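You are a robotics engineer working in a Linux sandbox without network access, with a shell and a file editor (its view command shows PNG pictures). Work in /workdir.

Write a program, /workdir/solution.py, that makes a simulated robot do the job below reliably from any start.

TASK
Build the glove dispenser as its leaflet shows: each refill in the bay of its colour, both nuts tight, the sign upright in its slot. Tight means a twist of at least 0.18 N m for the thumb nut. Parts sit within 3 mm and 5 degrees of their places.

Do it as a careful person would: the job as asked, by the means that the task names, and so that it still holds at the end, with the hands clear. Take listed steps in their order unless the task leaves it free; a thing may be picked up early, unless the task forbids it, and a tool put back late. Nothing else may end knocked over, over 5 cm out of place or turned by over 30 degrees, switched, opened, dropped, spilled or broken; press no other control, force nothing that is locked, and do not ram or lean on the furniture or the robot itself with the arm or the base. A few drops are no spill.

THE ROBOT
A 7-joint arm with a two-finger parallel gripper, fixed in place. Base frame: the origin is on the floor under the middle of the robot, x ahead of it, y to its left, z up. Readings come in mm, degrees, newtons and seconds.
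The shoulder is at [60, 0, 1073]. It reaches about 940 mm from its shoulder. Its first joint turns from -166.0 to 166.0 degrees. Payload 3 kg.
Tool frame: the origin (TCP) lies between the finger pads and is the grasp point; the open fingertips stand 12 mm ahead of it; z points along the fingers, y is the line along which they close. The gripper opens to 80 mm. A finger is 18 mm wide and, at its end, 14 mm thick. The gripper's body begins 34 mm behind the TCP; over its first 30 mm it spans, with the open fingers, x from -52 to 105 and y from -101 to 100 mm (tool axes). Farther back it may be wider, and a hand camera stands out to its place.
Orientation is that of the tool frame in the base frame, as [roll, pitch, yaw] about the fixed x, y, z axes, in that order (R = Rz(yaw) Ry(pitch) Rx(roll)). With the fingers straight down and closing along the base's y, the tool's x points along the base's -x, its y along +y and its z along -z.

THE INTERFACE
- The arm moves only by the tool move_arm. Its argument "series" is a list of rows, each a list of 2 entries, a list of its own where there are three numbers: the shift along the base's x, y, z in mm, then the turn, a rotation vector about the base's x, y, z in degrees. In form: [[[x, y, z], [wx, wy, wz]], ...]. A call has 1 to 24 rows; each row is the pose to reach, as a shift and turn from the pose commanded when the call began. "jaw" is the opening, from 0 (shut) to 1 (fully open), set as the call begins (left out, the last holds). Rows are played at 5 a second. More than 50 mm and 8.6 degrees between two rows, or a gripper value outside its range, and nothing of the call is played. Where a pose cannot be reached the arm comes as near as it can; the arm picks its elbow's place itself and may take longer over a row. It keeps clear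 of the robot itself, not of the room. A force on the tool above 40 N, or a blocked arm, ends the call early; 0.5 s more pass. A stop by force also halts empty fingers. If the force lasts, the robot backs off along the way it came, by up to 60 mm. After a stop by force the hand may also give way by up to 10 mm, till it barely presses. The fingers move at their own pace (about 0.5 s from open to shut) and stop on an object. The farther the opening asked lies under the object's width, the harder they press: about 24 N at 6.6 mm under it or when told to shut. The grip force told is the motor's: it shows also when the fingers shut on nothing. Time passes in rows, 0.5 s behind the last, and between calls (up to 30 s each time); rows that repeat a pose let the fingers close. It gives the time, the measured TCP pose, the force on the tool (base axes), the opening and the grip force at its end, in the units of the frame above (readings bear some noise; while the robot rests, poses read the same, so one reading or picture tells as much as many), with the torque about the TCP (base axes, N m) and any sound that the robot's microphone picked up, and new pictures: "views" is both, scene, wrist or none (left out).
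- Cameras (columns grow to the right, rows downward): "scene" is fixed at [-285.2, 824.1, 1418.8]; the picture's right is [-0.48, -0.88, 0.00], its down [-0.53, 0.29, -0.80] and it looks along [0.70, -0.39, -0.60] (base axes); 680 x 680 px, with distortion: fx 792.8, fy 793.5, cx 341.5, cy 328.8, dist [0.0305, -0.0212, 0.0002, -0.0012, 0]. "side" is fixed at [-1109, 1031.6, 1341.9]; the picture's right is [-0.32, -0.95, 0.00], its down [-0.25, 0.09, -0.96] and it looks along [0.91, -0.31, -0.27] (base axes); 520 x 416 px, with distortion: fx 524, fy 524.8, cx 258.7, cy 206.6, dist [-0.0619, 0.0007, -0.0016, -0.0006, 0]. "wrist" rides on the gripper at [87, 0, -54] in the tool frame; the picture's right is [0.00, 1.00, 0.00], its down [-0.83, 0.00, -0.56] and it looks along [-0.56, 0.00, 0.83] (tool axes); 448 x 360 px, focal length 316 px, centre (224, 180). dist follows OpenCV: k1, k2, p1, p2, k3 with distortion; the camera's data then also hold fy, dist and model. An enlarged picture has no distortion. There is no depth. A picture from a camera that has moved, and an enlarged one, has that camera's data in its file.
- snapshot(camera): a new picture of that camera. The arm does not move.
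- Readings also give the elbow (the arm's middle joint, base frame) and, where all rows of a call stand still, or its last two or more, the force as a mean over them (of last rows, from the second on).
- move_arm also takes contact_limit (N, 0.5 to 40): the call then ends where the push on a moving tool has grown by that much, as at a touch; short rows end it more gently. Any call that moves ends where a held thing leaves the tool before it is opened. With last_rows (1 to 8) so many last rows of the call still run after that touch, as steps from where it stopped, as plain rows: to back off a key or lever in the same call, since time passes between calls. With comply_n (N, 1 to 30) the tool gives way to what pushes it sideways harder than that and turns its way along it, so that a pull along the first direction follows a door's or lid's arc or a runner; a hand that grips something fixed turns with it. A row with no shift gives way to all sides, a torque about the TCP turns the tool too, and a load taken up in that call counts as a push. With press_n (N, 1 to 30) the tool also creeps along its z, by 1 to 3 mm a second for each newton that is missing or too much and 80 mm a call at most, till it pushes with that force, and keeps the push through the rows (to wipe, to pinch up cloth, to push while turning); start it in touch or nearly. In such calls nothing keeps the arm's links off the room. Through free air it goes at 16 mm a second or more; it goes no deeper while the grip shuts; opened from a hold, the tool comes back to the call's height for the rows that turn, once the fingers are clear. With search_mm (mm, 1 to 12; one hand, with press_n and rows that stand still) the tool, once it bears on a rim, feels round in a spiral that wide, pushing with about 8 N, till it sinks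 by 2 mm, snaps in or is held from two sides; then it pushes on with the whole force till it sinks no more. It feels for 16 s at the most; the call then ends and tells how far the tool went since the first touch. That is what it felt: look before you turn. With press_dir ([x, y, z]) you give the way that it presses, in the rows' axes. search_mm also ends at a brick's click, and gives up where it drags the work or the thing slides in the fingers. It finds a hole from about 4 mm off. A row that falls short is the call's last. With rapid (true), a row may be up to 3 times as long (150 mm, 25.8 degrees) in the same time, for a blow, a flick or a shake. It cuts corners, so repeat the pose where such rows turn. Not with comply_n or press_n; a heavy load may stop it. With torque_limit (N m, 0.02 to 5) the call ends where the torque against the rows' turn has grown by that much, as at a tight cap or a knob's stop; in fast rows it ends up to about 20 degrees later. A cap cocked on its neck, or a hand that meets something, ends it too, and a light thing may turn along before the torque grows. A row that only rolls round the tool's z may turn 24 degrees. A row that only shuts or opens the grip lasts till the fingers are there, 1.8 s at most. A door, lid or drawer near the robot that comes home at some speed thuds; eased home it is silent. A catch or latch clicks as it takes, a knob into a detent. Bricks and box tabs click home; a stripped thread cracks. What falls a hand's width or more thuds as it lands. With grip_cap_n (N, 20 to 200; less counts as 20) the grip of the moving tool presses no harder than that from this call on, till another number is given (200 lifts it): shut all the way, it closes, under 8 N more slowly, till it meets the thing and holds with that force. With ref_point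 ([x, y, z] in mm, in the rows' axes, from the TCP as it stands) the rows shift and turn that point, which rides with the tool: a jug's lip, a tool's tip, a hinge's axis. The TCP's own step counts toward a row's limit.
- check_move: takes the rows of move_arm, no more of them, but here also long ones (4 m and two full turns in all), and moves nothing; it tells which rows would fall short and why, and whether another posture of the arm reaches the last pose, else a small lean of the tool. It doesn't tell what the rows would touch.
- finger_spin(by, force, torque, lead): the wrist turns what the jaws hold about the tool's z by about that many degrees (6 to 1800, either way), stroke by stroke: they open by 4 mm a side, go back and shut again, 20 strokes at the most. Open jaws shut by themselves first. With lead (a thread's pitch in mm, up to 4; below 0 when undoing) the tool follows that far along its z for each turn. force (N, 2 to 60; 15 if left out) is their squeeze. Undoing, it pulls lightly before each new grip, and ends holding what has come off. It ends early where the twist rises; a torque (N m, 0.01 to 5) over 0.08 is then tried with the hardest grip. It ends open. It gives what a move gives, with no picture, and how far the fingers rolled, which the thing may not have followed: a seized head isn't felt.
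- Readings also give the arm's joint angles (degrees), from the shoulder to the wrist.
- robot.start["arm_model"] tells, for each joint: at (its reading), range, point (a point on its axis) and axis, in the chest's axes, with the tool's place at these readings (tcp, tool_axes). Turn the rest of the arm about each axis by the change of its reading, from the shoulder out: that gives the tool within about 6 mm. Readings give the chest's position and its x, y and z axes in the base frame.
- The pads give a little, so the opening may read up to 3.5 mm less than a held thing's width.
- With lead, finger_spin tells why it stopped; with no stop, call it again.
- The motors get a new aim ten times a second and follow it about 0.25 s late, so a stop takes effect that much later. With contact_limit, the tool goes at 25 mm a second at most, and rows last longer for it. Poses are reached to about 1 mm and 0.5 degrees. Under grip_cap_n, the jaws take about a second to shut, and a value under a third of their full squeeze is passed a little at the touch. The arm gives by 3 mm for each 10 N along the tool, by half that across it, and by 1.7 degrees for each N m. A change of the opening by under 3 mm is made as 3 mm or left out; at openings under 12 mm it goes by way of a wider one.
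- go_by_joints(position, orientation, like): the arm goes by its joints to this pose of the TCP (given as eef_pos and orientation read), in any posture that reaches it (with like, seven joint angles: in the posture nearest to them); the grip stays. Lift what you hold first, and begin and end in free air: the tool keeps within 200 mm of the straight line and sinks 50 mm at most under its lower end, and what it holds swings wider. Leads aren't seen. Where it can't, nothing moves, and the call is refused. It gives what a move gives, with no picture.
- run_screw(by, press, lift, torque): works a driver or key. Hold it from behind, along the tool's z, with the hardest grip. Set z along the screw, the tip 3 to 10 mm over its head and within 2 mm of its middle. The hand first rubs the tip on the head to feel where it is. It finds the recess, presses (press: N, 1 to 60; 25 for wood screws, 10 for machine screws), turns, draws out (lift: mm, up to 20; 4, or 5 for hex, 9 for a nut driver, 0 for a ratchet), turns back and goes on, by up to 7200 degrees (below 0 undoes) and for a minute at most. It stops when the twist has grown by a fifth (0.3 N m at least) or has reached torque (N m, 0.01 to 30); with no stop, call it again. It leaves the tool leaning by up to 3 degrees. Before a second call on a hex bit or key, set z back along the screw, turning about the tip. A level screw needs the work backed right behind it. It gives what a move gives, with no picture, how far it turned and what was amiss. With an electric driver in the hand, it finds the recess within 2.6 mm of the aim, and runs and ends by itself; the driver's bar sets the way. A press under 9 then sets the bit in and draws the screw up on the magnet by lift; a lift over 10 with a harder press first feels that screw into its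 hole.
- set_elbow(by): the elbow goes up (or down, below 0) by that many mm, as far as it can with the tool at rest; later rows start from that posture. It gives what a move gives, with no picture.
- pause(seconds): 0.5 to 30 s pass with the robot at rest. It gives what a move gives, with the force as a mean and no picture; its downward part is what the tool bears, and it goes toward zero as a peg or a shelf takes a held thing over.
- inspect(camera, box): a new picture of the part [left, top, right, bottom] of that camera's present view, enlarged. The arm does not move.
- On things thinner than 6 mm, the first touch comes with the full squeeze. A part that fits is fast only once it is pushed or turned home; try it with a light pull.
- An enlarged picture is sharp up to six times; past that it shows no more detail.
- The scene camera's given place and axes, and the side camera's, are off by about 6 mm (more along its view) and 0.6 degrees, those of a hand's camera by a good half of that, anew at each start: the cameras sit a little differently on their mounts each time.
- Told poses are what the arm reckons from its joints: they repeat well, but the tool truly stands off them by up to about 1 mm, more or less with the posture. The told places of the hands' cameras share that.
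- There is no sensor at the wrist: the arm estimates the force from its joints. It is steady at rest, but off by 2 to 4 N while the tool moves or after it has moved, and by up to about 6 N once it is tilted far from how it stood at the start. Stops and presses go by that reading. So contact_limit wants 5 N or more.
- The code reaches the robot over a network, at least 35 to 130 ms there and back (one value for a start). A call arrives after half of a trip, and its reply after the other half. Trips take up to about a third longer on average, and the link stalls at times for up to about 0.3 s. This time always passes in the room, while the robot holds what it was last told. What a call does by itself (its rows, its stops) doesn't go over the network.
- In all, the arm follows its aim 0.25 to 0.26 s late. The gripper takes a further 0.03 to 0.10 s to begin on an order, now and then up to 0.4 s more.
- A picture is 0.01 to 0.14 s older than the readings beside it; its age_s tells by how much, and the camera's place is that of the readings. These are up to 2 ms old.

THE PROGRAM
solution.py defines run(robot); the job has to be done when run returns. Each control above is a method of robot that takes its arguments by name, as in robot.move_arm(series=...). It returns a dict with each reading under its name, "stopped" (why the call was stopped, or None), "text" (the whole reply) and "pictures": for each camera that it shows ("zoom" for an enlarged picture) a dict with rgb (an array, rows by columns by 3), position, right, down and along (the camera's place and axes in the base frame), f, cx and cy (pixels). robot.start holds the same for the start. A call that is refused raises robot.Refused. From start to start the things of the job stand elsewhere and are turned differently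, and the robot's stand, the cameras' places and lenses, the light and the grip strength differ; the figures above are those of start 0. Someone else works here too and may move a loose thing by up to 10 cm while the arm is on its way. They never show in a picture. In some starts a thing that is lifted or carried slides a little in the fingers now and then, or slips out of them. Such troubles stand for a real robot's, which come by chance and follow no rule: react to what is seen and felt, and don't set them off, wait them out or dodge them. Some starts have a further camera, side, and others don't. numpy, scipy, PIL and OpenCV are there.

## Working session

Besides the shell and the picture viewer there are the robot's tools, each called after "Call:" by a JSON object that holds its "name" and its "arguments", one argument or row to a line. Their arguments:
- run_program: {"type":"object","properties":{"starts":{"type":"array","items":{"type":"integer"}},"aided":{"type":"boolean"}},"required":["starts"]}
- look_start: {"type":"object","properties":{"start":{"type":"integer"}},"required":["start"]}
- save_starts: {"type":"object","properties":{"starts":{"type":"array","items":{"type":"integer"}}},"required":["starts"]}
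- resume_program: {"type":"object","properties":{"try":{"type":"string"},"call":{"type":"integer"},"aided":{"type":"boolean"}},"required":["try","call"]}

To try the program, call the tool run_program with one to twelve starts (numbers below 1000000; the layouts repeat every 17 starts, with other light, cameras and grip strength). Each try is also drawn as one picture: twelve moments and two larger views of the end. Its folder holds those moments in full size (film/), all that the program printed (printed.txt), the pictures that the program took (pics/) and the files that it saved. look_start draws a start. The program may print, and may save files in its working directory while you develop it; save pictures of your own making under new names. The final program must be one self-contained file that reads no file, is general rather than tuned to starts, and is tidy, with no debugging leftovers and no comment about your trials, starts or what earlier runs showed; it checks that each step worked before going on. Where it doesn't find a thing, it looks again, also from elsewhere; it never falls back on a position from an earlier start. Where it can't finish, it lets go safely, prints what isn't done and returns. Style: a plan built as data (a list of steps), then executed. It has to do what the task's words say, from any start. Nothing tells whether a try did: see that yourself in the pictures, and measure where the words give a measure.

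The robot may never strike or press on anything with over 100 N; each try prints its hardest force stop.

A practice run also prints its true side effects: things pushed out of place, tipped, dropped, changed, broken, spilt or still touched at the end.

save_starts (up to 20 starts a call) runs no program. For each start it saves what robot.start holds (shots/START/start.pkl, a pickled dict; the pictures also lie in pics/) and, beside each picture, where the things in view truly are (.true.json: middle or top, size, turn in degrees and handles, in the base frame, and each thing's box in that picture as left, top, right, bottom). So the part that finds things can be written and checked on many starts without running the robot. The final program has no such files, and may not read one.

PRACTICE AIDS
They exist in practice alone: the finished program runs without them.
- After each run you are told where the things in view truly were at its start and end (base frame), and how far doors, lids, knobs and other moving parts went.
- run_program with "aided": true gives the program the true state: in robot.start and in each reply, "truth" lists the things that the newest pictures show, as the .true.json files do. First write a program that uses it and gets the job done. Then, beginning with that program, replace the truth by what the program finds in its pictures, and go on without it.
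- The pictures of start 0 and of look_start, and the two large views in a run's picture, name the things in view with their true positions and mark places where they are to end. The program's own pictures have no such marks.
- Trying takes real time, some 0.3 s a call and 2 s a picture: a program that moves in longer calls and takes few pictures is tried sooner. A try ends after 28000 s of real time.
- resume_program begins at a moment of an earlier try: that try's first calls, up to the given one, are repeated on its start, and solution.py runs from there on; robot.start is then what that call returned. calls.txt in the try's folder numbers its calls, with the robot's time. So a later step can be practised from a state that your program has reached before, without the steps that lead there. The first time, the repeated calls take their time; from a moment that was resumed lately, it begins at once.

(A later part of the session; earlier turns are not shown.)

```bash
cd /workdir && cat dev/src/g_build.py dev/src/h_plan.py
```

```text
# ---------------------------------------------------------------- handling the parts

TOUCH = 10      # the push, in N, that ends a part's way down
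TWIST = 0.35    # the twist, in N m, that the nuts are given
IN_PAD_PLANE = np.array([1, 0, 1, 0, 1, 0])
PITCHES = (0, 7, 14, 20, 26, -8, -16)
CARRY = 153     # how far over the plate a part's foot is carried
HOVER = 12      # how far over its entry a part is lined up
UNFIT = 10      # the cost of a pose that the hand cannot take


@dataclass
class Grasp:
    tool: np.ndarray = None     # the tool's pose that takes the part
    grip: np.ndarray = None     # the part's pose in the tool's frame
    gap: float = None           # the opening on the way in
    seat: np.ndarray = None     # the part's place on the base, either way round
    cost: float = UNFIT


class Builder:
    """Takes parts, brings them to their seats and checks the outcome."""

    def __init__(self, robot):
        self.arm = Arm(robot)
        self.bench = Bench(self.arm, robot.start)
        self.seat = None
        self.centred = False

    # taking

    def risk(self, tool, gap, obstacles):
        """Zero where the hand has room and reach to spare, UNFIT or more where it does not fit."""
        room = clearance([(tool @ pose, half) for pose, half in body_boxes()], obstacles)
        finger_room = clearance([(tool @ pose, half) for pose, half in finger_boxes(gap)], obstacles)
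        return (self.arm.strain(tool) + 4 * max(0, 1 - room / 14) ** 2 + max(0, 1 - finger_room / 5)
                + UNFIT * (room < 2 or finger_room < 0.5))

    def seat_risk(self, kind, seat, grip, obstacles):
        viewing = self.viewing_pose(kind, seat, grip, kind.entry + HOVER)
        return (self.risk(self.bench.base @ seat @ inverse(grip), kind.width + 6, obstacles)
                + min(3, self.arm.strain(viewing) / 2))

    def plan_grasp(self, part, seat):
        """The grasp that suits both the part's present place and its seat."""
        kind, obstacles = part.kind, self.bench.boxes(without=part)
        spins = [turn(Z, angle) for angle in range(0, 360, 10 if kind.round else 180)]
        sides = (0, 6, -6, 12, -12, 18, -18) if kind is BAR else (0,)
        holds = [(0.4 * rank + abs(pitch) / 14,
                  hand_pose((0, offset, kind.shape.half[2] - kind.depth + abs(pitch) / 6), 90, pitch))
                 for rank, offset in enumerate(kind.offsets) for pitch in ((0,) if kind.round else PITCHES)]
        ways = sorted(((3 / extra + abs(side) / 8, side, kind.width + extra + 2 * abs(side))
                       for side in sides for extra in (8, 12, 18)), key=first)
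        best = Grasp()
        for awkward, hold in sorted(holds, key=first):
            cost, place = min(((awkward + self.seat_risk(kind, seat @ spin, inverse(hold), obstacles), seat @ spin)
                               for spin in spins), key=first)
            for (more, side, gap), spin in itertools.product(ways, spins):
                if cost + more < best.cost:
                    tool = level(part.pose) @ spin @ shift(side) @ hold
                    grasp = Grasp(tool, inverse(hold), gap, place, cost + more + self.risk(tool, gap, obstacles))
                    best = min(best, grasp, key=lambda option: option.cost)
        return best

    def surround(self, part, seat):
        """Set the open fingers round a part, with looks at it on the way. Gives the grasp."""
        arm, bench, kind = self.arm, self.bench, part.kind
        above = None
        for _ in range(4):
            grasp = self.plan_grasp(part, seat)
            if grasp.tool is None:
                raise Trouble(f"no room to take the {kind.name}")
            if above is not None and np.all(np.array(apart(raised(grasp.tool, 60), above)) < (15, 11)):
                break
            above = raised(grasp.tool, 60)
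            bench.travel(above)
            bench.see_loose(part)
        clear = kind.depth + FINGER_TIP + 8
        arm.move(raised(grasp.tool, clear), step=20, jaw=grasp.gap / OPENING)
        hold = inverse(level(part.pose)) @ grasp.tool
        bench.see_loose(part)
        grasp.tool = level(part.pose) @ hold
        arm.settle(raised(grasp.tool, clear), grasp.tool[:3, 3] + Z * clear)
        if arm.slide(grasp.tool[2, 3] - arm.pose[2, 3], 5, contact_limit=7):
            raise Trouble(f"the fingers met something on their way round the {kind.name}")
        return grasp

    def take(self, part, seat):
        """Take the part from where it stands, and note its seat, turned the way that suits the grasp."""
        arm, grasp = self.arm, self.surround(part, seat)
        arm.set_jaws(0)
        if not self.holds(part.kind):
            raise Trouble(f"the fingers missed the {part.kind.name}")
        part.grip = from_twist(to_twist(inverse(arm.pose) @ grasp.tool) * IN_PAD_PLANE) @ grasp.grip
        part.last, self.seat = arm.pose @ part.grip, grasp.seat
        if stop := arm.slide(25, 6):
            raise Trouble(stop)

    def holds(self, kind):
        return max(kind.width - 4, kind.width / 2) < self.arm.gap < kind.width + 1.5

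    # bringing to the seat

    def see_load(self, pictures):
        """Bring the held part's pose in the fingers up to date."""
        bench, part, tool = self.bench, self.bench.held, self.arm.pose
        side = 0.4 if self.centred else 1.5
        slack = (2, side, 2, 0.5, 1.5, 0.01) if part.kind.round else (4, side, 3, 0.35, 4, 0.25)
        slips = sorted(itertools.product((0, 7, -7), (0, 6, -6), (0, 6, -6, 12, -12)), key=np.linalg.norm)
        guesses = [tool @ shift(x, 0, z) @ turn(Y, pitch) @ part.grip for x, z, pitch in slips]
        fit = best_fit(pictures, part.kind.shape, guesses, slack, boxes_of(bench.base_shape, bench.base), 0.8,
                       (*RADII, 0.4), tool[:3, :3])
        if fit.support < 0.55 or not self.holds(part.kind):
            raise BadGrip(f"the {part.kind.name} does not sit in the fingers as it should")
        part.grip, part.pose = inverse(tool) @ fit.pose, fit.pose

    def centre_camera(self):
        """The first part in the fingers shows where the tool's middle truly is."""
        part = self.bench.held
        self.see_load([self.bench.snap()])
        offset = carry(part.grip, inverse(part.grip)[:3, 3] * [0, 1, 1])[1]
        self.bench.centre_camera(offset)
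        part.grip, self.centred = shift(y=-offset) @ part.grip, True

    def over_seat(self, height):
        """The tool's pose that holds the part at a height over its seat."""
        return self.bench.base @ raised(self.seat, height) @ inverse(self.bench.held.grip)

    def off_seat(self):
        """The held part's shift and turn from its seat, in the seat's axes."""
        return to_twist(inverse(self.bench.base @ self.seat) @ self.arm.pose @ self.bench.held.grip)

    def entry_point(self, kind, seat, grip):
        """Where the part's end on the camera's side first meets the base."""
        return carry(self.bench.base @ raised(seat, kind.entry), kind.foot + Y * kind.mark * np.sign(grip[0, 1]))

    def viewing_pose(self, kind, seat, grip, height):
        """Over the seat, but held back or aside so that the camera sees the entry past the part."""
        base, entry = self.bench.base, self.entry_point(kind, seat, grip)
        tool = base @ raised(seat, height) @ inverse(grip)
        if kind is BAR:
            return tool @ shift(y=26 * np.sign((base[:3, 3] - entry) @ tool[:3, 1]))
        camera = tool @ self.bench.lens
        sight, forward = camera[:3, :3] @ [0, -0.46, 1], unit(tool[:3, 0] * [1, 1, 0])
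        back = (camera[:3, 3] + sight * (entry[2] - camera[2, 3]) / sight[2] - entry) @ forward
        return shift(*(-np.clip(back, 0, 60 if kind.round else 25) * forward)) @ tool

    def line_up(self):
        """Bring the held part near its entry, by looks at it and at the base from two heights."""
        arm, bench, part = self.arm, self.bench, self.bench.held
        kind = part.kind
        for height, go in ((CARRY - carry(self.seat, kind.foot)[2], bench.travel), (kind.entry + HOVER, arm.move)):
            over = self.over_seat(height)
            aside = difference(over, self.viewing_pose(kind, self.seat, part.grip, height))[:3]
            options = [shift(*(aside * share)) @ over for share in (1, 0.8, 0.6, 0.4, 0.2)]
            go(next((pose for pose in options if arm.strain(pose) < UNFIT), over))
            if not self.centred:
                self.centre_camera()
            whole, entry = bench.snap(), self.entry_point(kind, self.seat, part.grip)
            end = Y * kind.mark * np.sign(part.grip[0, 1])
            if kind.round or kind is BAR:
                close, own = bench.zoom(whole, [entry], 45), bench.zoom(whole, [carry(part.pose, end)], 70)
            else:
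                close = own = bench.zoom(whole, [entry, carry(part.pose, end + kind.foot)], 50)
            self.see_load([whole, own])
            bench.refit_base([whole, close])
            if self.risk(self.over_seat(4), kind.width, bench.boxes(without=part)) >= UNFIT:
                raise BadGrip(f"the hand cannot bring the {kind.name} home with this grip")
        bench.refine_base(close)

    def hover(self, goal, point):
        """Come down to a pose just over the entry, with the given point of the held part true to its place."""
        arm = self.arm
        arm.move(raised(goal, 5), step=15, swing=3)
        arm.slide(goal[2, 3] - arm.pose[2, 3], 4)
        arm.settle(goal, carry(goal @ self.bench.held.grip, point))

    def lower(self, push):
        """Lower the held part until it bears, slowly near its seat."""
        for end, step in ((6, 4), (-3, 1.5)):
            height = self.off_seat()[2]
            if height > end + 2 and self.arm.slide(end - height, step, contact_limit=push):
                return

    def set_in(self):
        """Lower the held part squarely."""
        kind = self.bench.held.kind
        self.hover(self.over_seat(kind.entry + 4), kind.foot)
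        if not self.arm.slide(-9, 2, contact_limit=TOUCH):
            self.lower(TOUCH)

    def tip_in(self):
        """Wiggle one corner of the held part between the walls, push it to their end, and bring the other end down."""
        part = self.bench.held
        end, entry = np.sign(part.grip[0, 1]), part.kind.entry
        corner = part.kind.foot + Y * end * part.kind.mark

        def tipped(across, along, height, tilt=3.0):
            pose = shift(across, end * along, height) @ shift(*corner) @ turn(X, -end * tilt) @ shift(*-corner)
            return self.bench.base @ self.seat @ pose @ inverse(part.grip)

        start = tipped(0, -2.5, entry + 2)
        wiggle = [tipped(2 * np.sin(k * np.pi / 4), -2.5, entry + 2 - k / 4) for k in range(1, 25)]
        finish = [tipped(0, along, entry - 4) for along in (-1.5, -0.5, 0.5, 1.5, 2, 2)]
        finish += [tipped(0, 2, height) for height in np.linspace(entry - 5, 3, 6)]
        finish += [tipped(0, 2 * share, 3, 3 * share) for share in (0.8, 0.6, 0.4, 0.2, 0)]
        self.hover(start, corner)
        for origin, poses in ((start, wiggle), (wiggle[-1], finish)):
            if self.arm.play([difference(origin, pose) for pose in poses], contact_limit=1.2 * TOUCH):
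                return
        self.lower(TOUCH)

    def feel_round(self):
        self.arm.play([np.zeros(6)] * 5, press_n=10, search_mm=3, press_dir=[0, 0, -1])

    def straighten(self, height):
        """Set the held part true about the point where it has entered: a cheek's stud, or the middle of its foot."""
        arm, part = self.arm, self.bench.held
        pivot = part.kind.foot + Z * min(part.kind.entry - height, 2 * part.kind.shape.half[2]) / 2
        pivot = carry(part.grip, pivot + Y * STUD_Y * self.seat[1, 1] * (part.kind is CHEEK))
        goal = self.over_seat(height + 2)
        goal = shift(*(carry(arm.pose, pivot) - carry(goal, pivot))[:2]) @ goal
        arm.move(goal, step=3, swing=1)
        arm.settle(goal, carry(goal, pivot))

    def insert(self):
        """Bring the held part into its seat. Where it catches on a stud, feel round; where it jams, set it true."""
        arm, bench, part = self.arm, self.bench, self.bench.held
        kind, jam = part.kind, np.inf
        if kind is SIGN or part.caught and not kind.drilled:
            self.tip_in()
        else:
            self.set_in()
        for _ in range(6):
            whole = bench.snap()
            self.see_load([whole, bench.zoom(whole, [arm.pose[:3, 3]], 70)] if kind.round else [whole])
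            off = self.off_seat()
            aside, height, tilt = np.linalg.norm(off[:2]), off[2], abs(off[3]) * (not kind.round)
            highest = height + kind.mark * np.radians(tilt)
            if height > -3.5 and highest < (4.5 if kind.drilled else kind.entry - 5) and aside < 7:
                return
            entered = highest < kind.entry - 3
            if not kind.drilled or highest < 4.5 or tilt > 8 or not entered and (aside > 2.5 or tilt > 2):
                break
            if entered and height < jam - 2:
                jam = height
                self.straighten(height)
                self.lower(1.5 * TOUCH)
            else:
                self.feel_round()
        part.caught = True
        raise Trouble(f"the {kind.name} does not go into its place")

    def let_go(self):
        """Ease the push and open. A short step first keeps the fingers from swinging out against a neighbour."""
        arm, part = self.arm, self.bench.held
        if arm.force[2] > 5:
            arm.slide(0.3 * (arm.force[2] - 3), 1)
        if part.kind is not SIGN:
            arm.set_jaws(arm.gap - 1)
        part.pose = arm.pose @ part.grip
        arm.set_jaws(part.kind.width + part.kind.leeway)
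        part.grip = None

    def put_back(self):
        """Set the held part down where it was taken from."""
        arm, part = self.arm, self.bench.held
        tool = level(part.last) @ inverse(part.grip)
        self.bench.travel(raised(tool, 25))
        arm.settle(raised(tool, 25), carry(part.last, part.kind.foot) + Z * 25)
        arm.slide(-35, 2, contact_limit=TOUCH)
        if part.kind is SIGN and arm.pose[2, 3] > tool[2, 3] + 5:
            self.feel_round()
        self.let_go()

    def stand_upright(self, sign):
        """Where the sign has tipped against a wall of its slot, stand it up by a pinch."""
        for _ in range(3):
            off = self.bench.seen_in_seat(sign, self.seat, self.bench.snap())
            if off is not None and abs(off[4]) < 1:
                return
            self.arm.set_jaws(0)
            self.arm.set_jaws(SIGN.width + SIGN.leeway)

    def fit(self, place):
        """Bring a part to the named place, and make sure that it sits there."""
        bench = self.bench
        kind, seat = places(bench.colours)[place]
        if not bench.held:
            loose = [part for part in bench.parts if part.kind is kind and part.seat is None]
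            for part in loose:
                if part.pose is None and apart(part.last, bench.base @ seat)[0] < 130 and bench.check_seat(part, seat):
                    return
            bench.survey()
            self.take(min(loose, key=lambda part: self.plan_grasp(part, seat).cost), seat)
        part = bench.held
        self.line_up()
        self.insert()
        self.let_go()
        if kind is SIGN:
            self.stand_upright(part)
        if kind is NUT:
            bench.book(part, self.seat)
            return
        part.forget()
        self.arm.slide(40, 8)
        if not bench.check_seat(part, self.seat):
            raise Trouble(f"the {kind.name} does not sit in its place")

    # the nuts

    def follow_nut(self, nut, home):
        """Keep the open fingers level with a nut on its stud. Gives the nut's height over its home."""
        arm, bench = self.arm, self.bench
        bench.see_loose(nut)
        point = carry(nut.pose, -NUT.foot - Z * NUT.depth)
        if np.linalg.norm((point - arm.pose[:3, 3])[:2]) < 3.5:
            point[:2] = arm.pose[:2, 3]
        tool = hand_pose(point, heading_of(arm.pose))
        arm.move(tool, step=5)
        arm.settle(tool, point)
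        height = (inverse(bench.base @ home) @ nut.pose)[2, 3]
        nut.seat = raised(home, height)
        return height

    def stands_fast(self):
        """Turn a nut on with the hardest grip. Once it stands fast, its facets ripple through the pads."""
        arm = self.arm
        arm.set_jaws(0)
        gaps = []
        for angle in (55, 7, 7, 7, 7, 7, 7, 7):
            arm.move(arm.pose @ turn(Z, angle))
            gaps.append(arm.gap)
        arm.set_jaws(NUT.width + NUT.leeway)
        return np.diff(gaps).max() > 0.15 and np.diff(gaps).min() < -0.15

    def tighten(self, place):
        """Spin the nut at the named place down its stud until it takes the full twist."""
        arm, bench = self.arm, self.bench
        home = raised(places(bench.colours)[place][1], -THREAD)
        nut = next(part for part in bench.parts if part.seat is not None and apart(part.seat, home)[0] < 12)
        if apart(arm.pose, nut.pose)[0] > 20:
            self.surround(nut, nut.seat)
        height, risen = np.inf, None
        for _ in range(8):
            arm.set_jaws(NUT.width + NUT.leeway)
            arm.unwind(150)
            before, height = height, self.follow_nut(nut, home)
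            if height < (2 if risen or height > before - 0.4 else 0.6):
                if self.stands_fast():
                    break
                arm.unwind(150)
            start = arm.pose[2, 3]
            turns = float(np.clip(height + 0.8, 0.5, 5))
            risen = arm.note(arm.ask("finger_spin", by=round(360 * turns), force=60, torque=TWIST, lead=1.0))
            nut.pose = raised(nut.pose, arm.pose[2, 3] - start)
        else:
            raise Trouble("the thumb nut does not come tight")
        arm.slide(40, 8)
        if not bench.check_seat(nut, home):
            raise Trouble("the thumb nut does not sit in its place")

    # the other steps

    def find(self, thing):
        {"base": self.bench.find_base, "parts": self.bench.survey}[thing]()

    def calibrate(self, _):
        self.bench.calibrate()

    def check(self, _):
        self.bench.check_all()

    def withdraw(self, _):
        self.bench.travel(self.bench.park)

    def get_clear(self):
        """Take stock of what the fingers hold, and rise over everything."""
        arm, bench, part = self.arm, self.bench, self.bench.held
        arm.rest()
        if part and not self.holds(part.kind):
            part.pose, part.grip = arm.pose @ part.grip, None
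        if not bench.held:
            if arm.reply["finger_force"] > 5:
                arm.set_jaws(arm.gap + 12)
            arm.unwind(10)
        arm.slide(max(5, bench.safe_height - arm.pose[2, 3]), 8)

    def recover(self, trouble):
        """Make ready for another attempt at a step."""
        bench = self.bench
        self.get_clear()
        if bench.held and isinstance(trouble, BadGrip):
            self.put_back()
            self.get_clear()
        if not bench.held:
            for part in bench.parts:
                if part.seat is None:
                    part.forget()
        if bench.base is not None and isinstance(trouble, BaseMoved):
            bench.follow_base()

    def give_up(self):
        """Put down what is held and get the hand out of the way."""
        for _ in range(ATTEMPTS):
            with contextlib.suppress(Trouble):
                self.get_clear()
                if self.bench.held:
                    self.put_back()
                    self.get_clear()
                return


# ---------------------------------------------------------------- the plan

ATTEMPTS = 8


@dataclass(frozen=True)
class Step:
    action: str     # a method of Builder
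    thing: str

    def __str__(self):
        return f"{self.action} the {self.thing}"


PLAN = [
    Step("find", "base"),
    Step("calibrate", "hand camera"),
    Step("find", "parts"),
    Step("fit", "left cheek"),
    Step("fit", "right cheek"),
    Step("fit", "blue refill"),
    Step("fit", "green refill"),
    Step("fit", "orange refill"),
    Step("fit", "keeper bar"),
    Step("fit", "left thumb nut"),
    Step("tighten", "left thumb nut"),
    Step("fit", "right thumb nut"),
    Step("tighten", "right thumb nut"),
    Step("fit", "sign"),
    Step("check", "dispenser"),
    Step("withdraw", "hand"),
]


def carry_out(builder, step):
    """Attempt a step until it works. Gives the last trouble if it never does, or else None."""
    trouble = None
    for _ in range(ATTEMPTS):
        try:
            if trouble:
                builder.recover(trouble)
            getattr(builder, step.action)(step.thing)
            return None
        except Trouble as new:
            trouble = new
    return trouble


def run(robot):
    builder = Builder(robot)
    for number, step in enumerate(PLAN):
        if trouble := carry_out(builder, step):
            builder.give_up()
            print(f"Could not {step}: {trouble}.")
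            print("Not done:", "; ".join(map(str, PLAN[number:])))
            return
    print("The dispenser is built.")
```

```bash
cd /workdir && cat dev/dbg.py dev/hist.py dev/lg.sh dev/build.py dev/mock1.py; ls runs | tail -30
```

```text
import sys, pickle, traceback, time as _time
np.set_printoptions(precision=2, suppress=True, linewidth=220)
LOG = []; STATES = {}; CUR = {}
class Spy:
    def __init__(self, robot):
        self._r = robot; self.start = robot.start; self.Refused = robot.Refused; self.n = 0; self.truth = {}; CUR["spy"] = self
    def __getattr__(self, name):
        def call(**kw):
            r = getattr(self._r, name)(**kw); self.n += 1
            if r.get("truth"): CUR["truth"] = r["truth"]
            for t in r.get("truth") or []:
                if not all(k in t for k in ("centre", "yaw", "tilt")): continue
                old = self.truth.setdefault(t["name"], [])
                if not any(np.linalg.norm(np.subtract(t["centre"], o["centre"])) < 1.9 and abs(wrap(t["yaw"] - o["yaw"])) < 1.9 and abs(t["tilt"] - o["tilt"]) < 1.9 for o in old):
                    old.append(t); print("   TRUE", t["name"], t["centre"], t["yaw"], t["tilt"])
            if "eef_pos" in r and name not in ("snapshot", "inspect"):
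                o = {k: (round(float(v), 2) if isinstance(v, float) else v) for k, v in kw.items() if k != "series"}
                s = kw.get("series")
                print(f"  #{self.n} t{r['time_s']:.0f} {name[:6]} {len(s) if s else ''} {s[-1] if s else ''} {o or ''} -> {r['eef_pos']} F{r['contact_force']} g{r['finger_gap']}/{r['finger_force']} q7 {r['joint angles'][6]} ez {r['elbow'][2]:.0f} {r['stopped'] or ''}")
                if r["stopped"] or name not in ("move_arm", "pause") or "sound" in r["text"] or "hear" in r["text"]: print("     TEXT", " | ".join(l for l in r["text"].splitlines() if not l.startswith(("time_s", "eef_pos", "orient", "contact_f", "finger_g", "finger_f", "joint", "elbow", "chest", "truth"))))
            return r
        return call
_fit_shape = fit_shape
def overlay(pic, shape, pose, boxes):
    k = 1.4
    im = cv2.resize((255 * (np.clip(pic.image[..., ::-1], 0, 255) / 255.) ** .7).astype(np.uint8), None, fx=k, fy=k, interpolation=cv2.INTER_CUBIC)
    m = Matches(pic, shape, pose, boxes, 0.6)
    if m.count:
        for u, ok in zip(pic.project(carry(pose, m.local))[0], m.near * m.firmness):
            cv2.circle(im, tuple((((u + .5) * k - .5) * 8).astype(int).tolist()), 7, (0, 255, 0) if ok > .5 else (0, 0, 255), -1, cv2.LINE_AA, 3)
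    return im
def fit_shape(pictures, shape, guess, slack, boxes=(), *a, **kw):
    f = _fit_shape(pictures, shape, guess, slack, boxes, *a, **kw); CUR["fits"] = CUR.get("fits", 0) + 1
    who = sys._getframe(1).f_code.co_name
    if who in ("refine_base",): show(f, who, 1, pictures, shape, guess, boxes)
    return f
def show(f, who, tries, pictures, shape, guess, boxes):
    n = len(LOG); LOG.append(0)
    print(f" FIT{n} {who} x{tries} sup {f.support:.2f} col {f.colour:.2f} seen {f.seen:.2f} moved {to_twist(inverse(guess) @ f.pose)} at {f.pose[:3, 3]} yaw {bearing(f.pose[:3, 0]):.2f} pics {[getattr(p, 'n', None) for p in pictures]}")
    cv2.imwrite(f"fit{n:03d}.jpg", np.hstack([overlay(p, shape, f.pose, boxes) for p in pictures]))
    be = CUR["builder"].bench
    STATES[n] = dict(who=who, pics=[(getattr(p, "n", None), p.camera, p.fingers) for p in pictures], tool=be.arm.pose, gap=be.arm.gap, mount=be.mount, base=be.base, colours=be.colours, seat=CUR["builder"].seat,
                     parts=[(p.kind.name, p.pose, p.last, p.grip, p.seat) for p in be.parts], guess=guess, result=f.pose, truth=CUR.get('truth'))
_best_fit = best_fit
def best_fit(pictures, shape, guesses, slack, boxes, *a, **kw):
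    CUR["fits"] = 0
    f = _best_fit(pictures, shape, guesses, slack, boxes, *a, **kw)
    show(f, sys._getframe(1).f_code.co_name, CUR["fits"] - 1, pictures, shape, guesses[0], boxes)
    return f
_picture = Bench.picture
def _numbered(self, data):
    p = _picture(self, data); p.n = CUR["spy"].n; return p
Bench.picture = _numbered
_init = Builder.__init__
def _binit(self, robot):
    _init(self, robot); CUR["builder"] = self
Builder.__init__ = _binit
def _trace(cls, name):
    fn = getattr(cls, name)
    def w(self, *a, **k):
        if name not in ("plan_grasp", "off_seat", "spot_base", "seen_in_seat"): print(f"> {name}", *[x if isinstance(x, str) else x.name if isinstance(x, Kind) else x.kind.name for x in a if isinstance(x, (Kind, Part, str))])
        try:
            r = fn(self, *a, **k)
        except Trouble as e:
            if not hasattr(e, "told"): print(f"! {name}: {type(e).__name__} {e}"); e.told = 1
            raise
        if name == "plan_grasp": print(f" GRASP {a[0].kind.name} cost {r.cost:.2f}", "" if r.tool is None else f"gap {r.gap} grip {to_twist(inverse(r.grip))[:3]} pitch {np.degrees(np.arccos(min(1,-r.tool[2,2]))):.0f} posture {np.array(self.arm.posture(r.tool))} {np.array(self.arm.posture(self.bench.base @ r.seat @ inverse(r.grip)))}")
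        if name == "off_seat": print(" OFF", r)
        if name == "spot_base": print(" SPOT", r and (round(r.support, 2), round(r.seen, 2), r.pose[:3, 3], round(bearing(r.pose[:3, 0]), 2)))
        if name == "seen_in_seat": print(" SEAT", a[0].kind.name, r)
        if name in ("follow_nut", "stands_fast"): print(" HEIGHT", name, r)
        if name == "centre_camera" and cls is Bench: print(" CENTRE", a)
        if name == "calibrate" and cls is Bench: print(" MOUNT", to_twist(self.mount), "BASE", self.base[:3, 3], bearing(self.base[:3, 0]))
        if name == "survey": print(" PARTS", [(p.kind.name, None if p.pose is None else np.round(p.pose[:3, 3], 1).tolist()) for p in self.parts if p.seat is None])
        return r
    setattr(cls, name, w)
for _n in "find_base follow_base calibrate centre_camera spot_base seen_in_seat check_seat check_all survey".split(): _trace(Bench, _n)
for _n in "plan_grasp surround take line_up tip_in feel_round straighten insert off_seat let_go put_back stand_upright fit follow_nut stands_fast tighten withdraw recover give_up".split(): _trace(Builder, _n)
_run = run
def run(robot):
    print("wall", _time.strftime("%H:%M:%S"))
    try:
        _run(Spy(robot))
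    except Exception:
        print(traceback.format_exc()[-700:])
    pickle.dump(STATES, open("states.pkl", "wb"))
    print("cpu", _time.process_time(), "wall", _time.strftime("%H:%M:%S")); print(("\u200b" * 1) + " " * 2600)
import sys,glob,json,re,pickle; sys.path.insert(0,'/workdir/dev')
import sol
from sol import *
np.set_printoptions(precision=2,suppress=True,linewidth=200)
class Run:
    def __init__(s,name):
        s.dir=f'/workdir/runs/{name}'; s.states=pickle.load(open(s.dir+'/states.pkl','rb'))
        calls=[int(l.split()[0]) for l in open(s.dir+'/calls.txt') if 'snapshot' in l or 'inspect' in l]
        files=sorted((f for f in glob.glob(s.dir+'/pics/*.png') if '/000_' not in f),key=lambda f:int(f.split('/')[-1].split('_')[0]))
        s.files=dict(zip(calls,files)); s.log=open(s.dir+'/printed.txt').read().splitlines()
        s.info={}; cur=''; phase=''; true={}
        for l in s.log:
            if l.startswith('> fit '): cur=l[6:]
            if l.startswith('> '): phase=l[2:].split()[0]
            m=re.match(r'\s+TRUE (.*?) \[(.*?)\] (\S+) (\S+)',l)
            if m: true[m[1]]=(np.array(m[2].split(','),float),float(m[3]),float(m[4]))
            m=re.match(r' FIT(\d+) ',l)
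            if m: s.info[int(m[1])]=dict(cur=cur,phase=phase,true=dict(true),line=l)
    def data(s,n):
        f=s.files[n]; d=json.load(open(f[:-3]+'json')); d['rgb']=cv2.imread(f)[...,::-1].copy(); return d
    def pics(s,k):
        out=[]
        for n,cam,fing in s.states[k]['pics']:
            p=Picture(s.data(n),fingers=fing); p.camera=cam; out.append(p)
        return out
    def builder(s,k):
        st=s.states[k]; start=pickle.load(open('/workdir/shots/0/start.pkl','rb'))
        b=Builder(type('R',(),dict(start=start))()); be=b.bench
        b.arm.pose=st['tool']; b.arm.gap=st['gap']; be.mount=st['mount']; be.base=st['base']; be.colours=st['colours']; be.base_shape=base_shape(be.colours); b.seat=st['seat']; b.centred=True
        for p,(n,pose,last,grip,seat) in zip(be.parts,st['parts']): p.pose,p.last,p.grip,p.seat=pose,last,grip,seat
        return b
def overlay(pic, shape, pose, boxes, k=1.4):
    im = cv2.resize((255 * (np.clip(pic.image[..., ::-1], 0, 255) / 255.) ** .7).astype(np.uint8), None, fx=k, fy=k, interpolation=cv2.INTER_CUBIC)
    m = Matches(pic, shape, pose, boxes, 0.6)
    if m.count:
        for u, ok in zip(pic.project(carry(pose, m.local))[0], m.near * m.firmness):
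            cv2.circle(im, tuple((((u + .5) * k - .5) * 8).astype(int).tolist()), 7, (0, 255, 0) if ok > .5 else (0, 0, 255), -1, cv2.LINE_AA, 3)
    return im
#!/bin/bash
# lg.sh run [pattern]
grep -v '^\s*$' /workdir/runs/$1*/printed.txt | sed 's/  */ /g' | grep -E "${2:-.}" | cut -c1-${3:-200}
import sys,glob
parts=sorted(glob.glob('/workdir/dev/src/*.py'))
src=''.join(open(p).read() for p in parts)
for extra in sys.argv[1:]: src+='\n\n'+open(extra).read()
open('/workdir/solution.py','w').write(src)
open('/workdir/dev/sol.py','w').write(''.join(open(p).read() for p in parts))
import sys; sys.path.insert(0,'/workdir/dev')
from sol import *
import pickle
np.set_printoptions(precision=2,suppress=True,linewidth=200)
st=pickle.load(open('/workdir/shots/0/start.pkl','rb'))
class R:
    Refused=RuntimeError; start=st
    def __init__(s): s.pose=None
    def reply(s):
        r=dict(st); r['eef_pos']=s.pose[:3,3].tolist(); r['orientation']=Rotation.from_matrix(s.pose[:3,:3]).as_euler('xyz',degrees=True).tolist(); r['stopped']=None; return r
    def move_arm(s,series,**k):
        o=s.pose
        for sh,w in series:
            s.pose=turn(w,1.0)@o; s.pose[:3,3]=o[:3,3]+sh
            p=inverse(b.bench.base@b.seat)@s.pose@part.grip
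            print(carry(p,[0,75,-67.5])+[0,0,67.5],carry(p,[0,-75,-67.5])+[0,0,67.5])
        print('--',k); return s.reply()
r=R(); b=Builder(r); b.bench.base=shift(400,450,732)@turn(Z,30); b.seat=places(REFILL_COLOURS)['sign'][1]
part=b.bench.parts[-1]; part.grip=inverse(hand_pose((0,14,54.5),90,7))
r.pose=b.over_seat(28); b.arm.note(r.reply()); b.arm.joints=[0]*6+[b.arm.posture(r.pose)[1]]
b.tip_in()
022_start6
022_start7
022_start8
023_start10
023_start11
023_start12
023_start13
023_start14
023_start15
023_start16
023_start18
023_start19
023_start20
023_start21
023_start9
024_start10
024_start12
024_start9
025_start11
025_start12
025_start13
025_start14
025_start15
025_start16
025_start18
025_start19
025_start20
025_start21
025_start22
025_start9
```

View /workdir/start0/pics/000_scene.png

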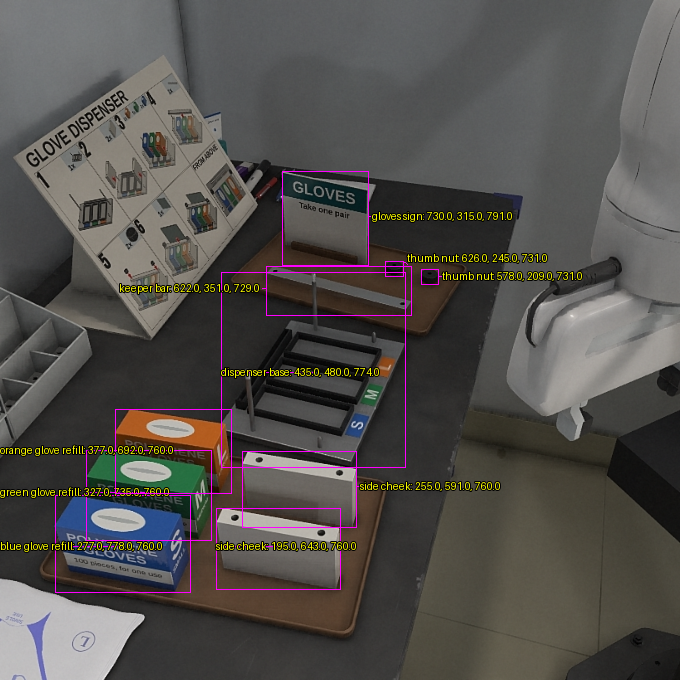

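```bash
cd /workdir && dev/lg.sh 025_start20 "." 220 | awk '/^> fit sign/{f=1} f' | grep -v "^ #\|TEXT" | head -70
```

```text
> fit sign
> survey
 PARTS [('sign', [711.6, 329.6, 790.4])]
 GRASP sign cost 0.17 gap 22.0 grip [ 0. 14. 54.5] pitch 0 posture [ 90.44 -12.79] [175.32 -3.48]
> take sign
> surround sign
 GRASP sign cost 0.17 gap 22.0 grip [ 0. 14. 54.5] pitch 0 posture [ 90.44 -12.79] [175.32 -3.48]
 FIT96 see_loose x4 sup 0.89 col 1.00 seen 0.67 moved [ 5.45 2.4 -2.04 -1.86 0.21 0.37] at [706.31 332.32 788.37] yaw 129.73 pics [504]
 GRASP sign cost 0.17 gap 22.0 grip [ 0. 14. 54.5] pitch 0 posture [ 93.88 -12.78] [175.32 -3.48]
 FIT97 see_loose x9 sup 0.73 col 1.00 seen 0.75 moved [-0.26 -1.15 -0.16 -0.3 0.07 0. ] at [707.37 332.85 788.25] yaw 129.73 pics [507]
 TRUE gloves sign [704.0, 329.0, 792.0] 40.0 1
 TRUE dispenser fittings tray [627.0, 321.0, 729.0] -50.0 0
 TRUE gloves sign [704.0, 331.0, 816.0] 40.0 0
> line_up
 TRUE gloves sign [703.0, 330.0, 956.0] 40.0 0
 TRUE gloves sign [364.0, 565.0, 955.0] 65.0 0
 FIT98 see_load x1 sup 0.93 col 1.00 seen 0.67 moved [ 0.58 2.64 0.34 0.42 0. -0.23] at [364.24 566.78 951.79] yaw 155.17 pics [519, 520]
 FIT99 refit_base x1 sup 0.83 col 1.00 seen 0.36 moved [ 0.06 -0.42 -0.1 0.04 0.02 -0.12] at [433.32 537.5 730.85] yaw 64.97 pics [519, 520]
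 TRUE gloves sign [366.0, 567.0, 830.0] 65.0 0
 FIT100 see_load x1 sup 0.98 col 1.00 seen 0.68 moved [ 0.08 1.02 -1.2 0.98 -0.18 -0.04] at [366.05 567.5 825.32] yaw 154.63 pics [523, 524]
 FIT101 refit_base x1 sup 0.91 col 0.50 seen 0.32 moved [0.23 0.16 0.26 0. 0.01 0.02] at [433.27 537.78 731.11] yaw 65.00 pics [523, 524]
 FIT102 refine_base x1 sup 0.87 col 0.50 seen 0.07 moved [-0.14 0. -0.01 -0. 0. -0. ] at [433.21 537.65 731.1 ] yaw 65.00 pics [524]
> insert
> tip_in
 TRUE gloves sign [366.0, 567.0, 830.0] 65.0 4
 TRUE gloves sign [366.0, 567.0, 825.0] 65.0 4
 TRUE gloves sign [365.0, 566.0, 819.0] 65.0 4
 TRUE gloves sign [366.0, 568.0, 806.0] 65.0 1
 OFF [ 0.09 0.3 2.95 0.32 0.21 -0.06]
 OFF [ 0.09 0.3 2.95 0.32 0.21 -0.06]
 TRUE gloves sign [366.0, 568.0, 801.0] 65.0 1
 FIT103 see_load x1 sup 0.99 col 1.00 seen 0.62 moved [ 0.05 -0.46 0.75 -0.27 0.07 0.04] at [365.71 569.19 796.9 ] yaw 154.97 pics [534]
 OFF [ 0.23 0.03 -1.94 -0.25 0.28 -0.02]
> let_go
 TRUE gloves sign [363.0, 569.0, 800.0] 65.0 3
> stand_upright sign
 FIT104 seen_in_seat x3 sup 0.65 col 0.44 seen 0.63 moved [ 0.82 -2.45 0.59 0.17 -0.09 -0.28] at [366.22 571.69 799.43] yaw 154.71 pics [537]
 SEAT sign [ 0.82 -2.45 0.59 0.17 -0.09 -0.28]
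> check_seat sign
 FIT105 refit_base x1 sup 0.82 col 0.96 seen 0.59 moved [-0.53 0.17 0.02 0.02 0.03 0.08] at [432.84 537.24 731.12] yaw 65.08 pics [541]
 FIT106 seen_in_seat x3 sup 0.77 col 1.00 seen 0.69 moved [ 3.98 0.65 0.44 -0.72 3.4 -0.08] at [361.68 569.73 799.35] yaw 154.98 pics [541]
 SEAT sign None
 FIT107 refit_base x1 sup 0.82 col 0.96 seen 0.42 moved [ 0.49 0.27 -0.14 0.02 0.01 0. ] at [432.79 537.8 730.98] yaw 65.08 pics [544]
 FIT108 seen_in_seat x2 sup 0.94 col 0.71 seen 0.95 moved [ 3.94 0.37 -0. -0.01 3.28 -0.02] at [361.8 570.53 798.8 ] yaw 155.07 pics [544]
 SEAT sign None
 FIT109 refit_base x9 sup 0.80 col 0.54 seen 0.43 moved [-0.98 -0.71 -0.08 0.01 0.01 0.01] at [433.02 536.61 730.9 ] yaw 65.09 pics [547]
 FIT110 seen_in_seat x2 sup 0.96 col 0.92 seen 0.94 moved [ 3.79 0.37 -0.23 0.09 3.54 -0.07] at [362.18 569.27 798.5 ] yaw 155.03 pics [547]
 SEAT sign None
! fit: Trouble the sign does not sit in its place
> recover
> fit sign
> check_seat sign
 FIT111 refit_base x9 sup 0.79 col 0.59 seen 0.44 moved [-0.16 0.27 -0.17 0.01 0.01 -0.01] at [432.72 536.58 730.73] yaw 65.08 pics [552]
 FIT112 seen_in_seat x2 sup 0.96 col 0.95 seen 0.94 moved [ 3.95 0.33 0.06 0.09 3.52 -0.06] at [361.78 569.37 798.64] yaw 155.02 pics [552]
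 SEAT sign None
 FIT113 refit_base x1 sup 0.82 col 0.97 seen 0.42 moved [ 1.14 0.46 0.45 0. -0. -0.05] at [432.78 537.81 731.18] yaw 65.03 pics [555]
 FIT114 seen_in_seat x2 sup 0.94 col 0.70 seen 0.95 moved [ 3.86 0.61 0.08 -0. 3.29 0.03] at [361.83 570.36 799.11] yaw 155.07 pics [555]
 SEAT sign None
 FIT115 refit_base x9 sup 0.78 col 0.56 seen 0.44 moved [-1.04 -0.17 -0.54 0.01 0.01 0.03] at [432.5 536.79 730.64] yaw 65.06 pics [558]
 FIT116 seen_in_seat x2 sup 0.97 col 0.93 seen 0.94 moved [ 3.83 0.35 -0.27 0.02 3.51 -0.05] at [361.68 569.53 798.24] yaw 155.02 pics [558]
 SEAT sign None
> survey
! survey: Trouble nowhere to be seen: sign
> recover
> fit sign
> check_seat sign
 FIT117 refit_base x1 sup 0.83 col 0.08 seen 0.44 moved [-0.29 0.23 0.02 0.02 0. 0.01] at [432.17 536.63 730.67] yaw 65.07 pics [653]
 FIT118 seen_in_seat x2 sup 0.99 col 0.96 seen 0.94 moved [ 3.76 0.17 -0.35 -0.06 3.63 -0.06] at [361.51 569.48 798.2 ] yaw 155.02 pics [653]
 SEAT sign None
 FIT119 refit_base x1 sup 0.81 col 0.96 seen 0.42 moved [ 1.46 -0.01 0.58 -0. -0. -0.02] at [432.79 537.95 731.25] yaw 65.05 pics [656]
```

```bash
cd /workdir && dev/lg.sh 025_start21 "." 220 | awk '/^> tighten/{f=1} f' | grep -v "^ #\|TEXT" | head -60
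```

```text
> tighten left thumb nut
> follow_nut thumb nut
 FIT70 see_loose x1 sup 0.93 col 1.00 seen 0.94 moved [-0.64 0.13 -0.07 0.06 0.01 -0. ] at [576.62 563.63 828.04] yaw -137.82 pics [332, 333]
 HEIGHT follow_nut 6.129142488788943
 TRUE thumb nut [579.0, 562.0, 825.0] 115.0 0
> follow_nut thumb nut
 FIT71 see_loose x1 sup 0.89 col 1.00 seen 1.00 moved [-0.32 0.83 0.36 0.05 -0.09 -0. ] at [577.41 563.23 825.11] yaw -137.82 pics [343, 344]
 HEIGHT follow_nut 3.19368839296817
 TRUE thumb nut [579.0, 562.0, 823.0] 168.0 0
> follow_nut thumb nut
 FIT72 see_loose x9 sup 0.78 col 1.00 seen 1.00 moved [-0.34 0.18 -0.56 0.04 0.09 -0. ] at [577.79 563.32 822.35] yaw -137.82 pics [352, 353]
 HEIGHT follow_nut 0.4372587375655712
> stands_fast
 TRUE thumb nut [579.0, 562.0, 822.0] 113.0 0
 TRUE thumb nut [579.0, 562.0, 822.0] 106.0 0
 TRUE thumb nut [579.0, 562.0, 822.0] 104.0 0
 TRUE thumb nut [579.0, 562.0, 822.0] 99.0 0
 TRUE thumb nut [579.0, 562.0, 822.0] 94.0 0
 TRUE thumb nut [579.0, 562.0, 822.0] 89.0 0
 HEIGHT stands_fast True
> check_seat thumb nut
 FIT73 refit_base x1 sup 0.82 col 1.00 seen 0.31 moved [ 0.99 0.68 -0.54 -0.01 -0.01 0.07] at [465.24 521.35 731.22] yaw -137.75 pics [370]
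 FIT74 seen_in_seat x1 sup 0.33 col 1.00 seen 1.00 moved [ 0.16 0.32 0.28 -0.19 -0.26 0. ] at [575.83 561.9 821.64] yaw -137.75 pics [370]
 SEAT thumb nut None
 FIT75 refit_base x9 sup 0.77 col 0.56 seen 0.49 moved [-1.79 -0.23 0.1 -0. -0.01 -0.03] at [466.41 522.73 731.31] yaw -137.78 pics [373]
 FIT76 seen_in_seat x1 sup 0.49 col 1.00 seen 1.00 moved [ 0.11 0.13 0.48 0.03 0.03 -0. ] at [576.95 563.4 821.92] yaw -137.78 pics [373]
 SEAT thumb nut None
 FIT77 refit_base x1 sup 0.84 col 1.00 seen 0.31 moved [ 1.37 0.49 0.07 -0.01 -0.01 0.05] at [465.73 521.44 731.39] yaw -137.73 pics [377]
 FIT78 seen_in_seat x1 sup 0.51 col 1.00 seen 1.00 moved [ 0.15 -0.09 0.71 -0.09 0.06 0. ] at [576.07 562.33 822.2 ] yaw -137.73 pics [377]
 SEAT thumb nut None
! tighten: Trouble the thumb nut does not sit in its place
> recover
> tighten left thumb nut
> surround thumb nut
 GRASP thumb nut cost 0.17 gap 44.0 grip [-0. 0. 9.5] pitch 0 posture [ 42.89 -84.83] [ 42.17 -84.85]
 FIT79 see_loose x9 sup 0.78 col 1.00 seen 1.00 moved [-1.24 -1.11 -0.16 0.03 -0.32 -0. ] at [576.42 564.02 821.76] yaw -137.73 pics [383, 384]
 GRASP thumb nut cost 0.17 gap 44.0 grip [-0. 0. 9.5] pitch 0 posture [ 41.55 -84.76] [ 42.17 -84.85]
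 FIT80 see_loose x9 sup 0.78 col 1.00 seen 1.00 moved [-0.25 -0.24 0.17 -0.06 0.12 0. ] at [576.45 564.37 821.93] yaw -137.73 pics [387, 388]
> follow_nut thumb nut
 FIT81 see_loose x1 sup 0.86 col 1.00 seen 1.00 moved [-0.11 0.74 0.4 0.09 0.09 -0. ] at [577.03 563.9 822.32] yaw -137.73 pics [397, 398]
 HEIGHT follow_nut 0.8402258988598987
> follow_nut thumb nut
 FIT82 see_loose x9 sup 0.82 col 1.00 seen 1.00 moved [ 0.58 -0.12 -0.3 0.04 0.03 -0. ] at [576.52 563.6 822.22] yaw -137.73 pics [403, 404]
 HEIGHT follow_nut 0.7381596657190812
> stands_fast
 TRUE thumb nut [578.0, 561.0, 822.0] 87.0 0
 HEIGHT stands_fast True
> check_seat thumb nut
 FIT83 refit_base x1 sup 0.81 col 1.00 seen 0.34 moved [ 0.78 -0.14 -0.16 -0. -0.01 -0.04] at [465.06 521.02 731.23] yaw -137.77 pics [420]
 FIT84 seen_in_seat x1 sup 0.52 col 1.00 seen 1.00 moved [ 0.13 0. 0.85 0.05 -0.2 -0. ] at [575.53 561.8 822.16] yaw -137.77 pics [420]
 SEAT thumb nut None
 FIT85 refit_base x9 sup 0.78 col 0.58 seen 0.49 moved [-1.37 -0.46 -0.24 -0. -0.01 -0. ] at [465.77 522.28 730.99] yaw -137.77 pics [423]
 FIT86 seen_in_seat x1 sup 0.47 col 1.00 seen 1.00 moved [ 0.01 0.09 0.27 -0.02 0.06 0. ] at [576.39 563.07 821.32] yaw -137.77 pics [423]
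 SEAT thumb nut None
 FIT87 refit_base x1 sup 0.84 col 1.00 seen 0.33 moved [ 1.36 0.22 0.22 0. -0.01 0.02] at [464.91 521.2 731.21] yaw -137.75 pics [426]
 FIT88 seen_in_seat x1 sup 0.49 col 1.00 seen 1.00 moved [ 0.13 -0.03 0.88 -0.14 -0.15 0. ] at [575.36 562.05 822.13] yaw -137.75 pics [426]
 SEAT thumb nut None
! tighten: Trouble the thumb nut does not sit in its place
> recover
> tighten left thumb nut
```

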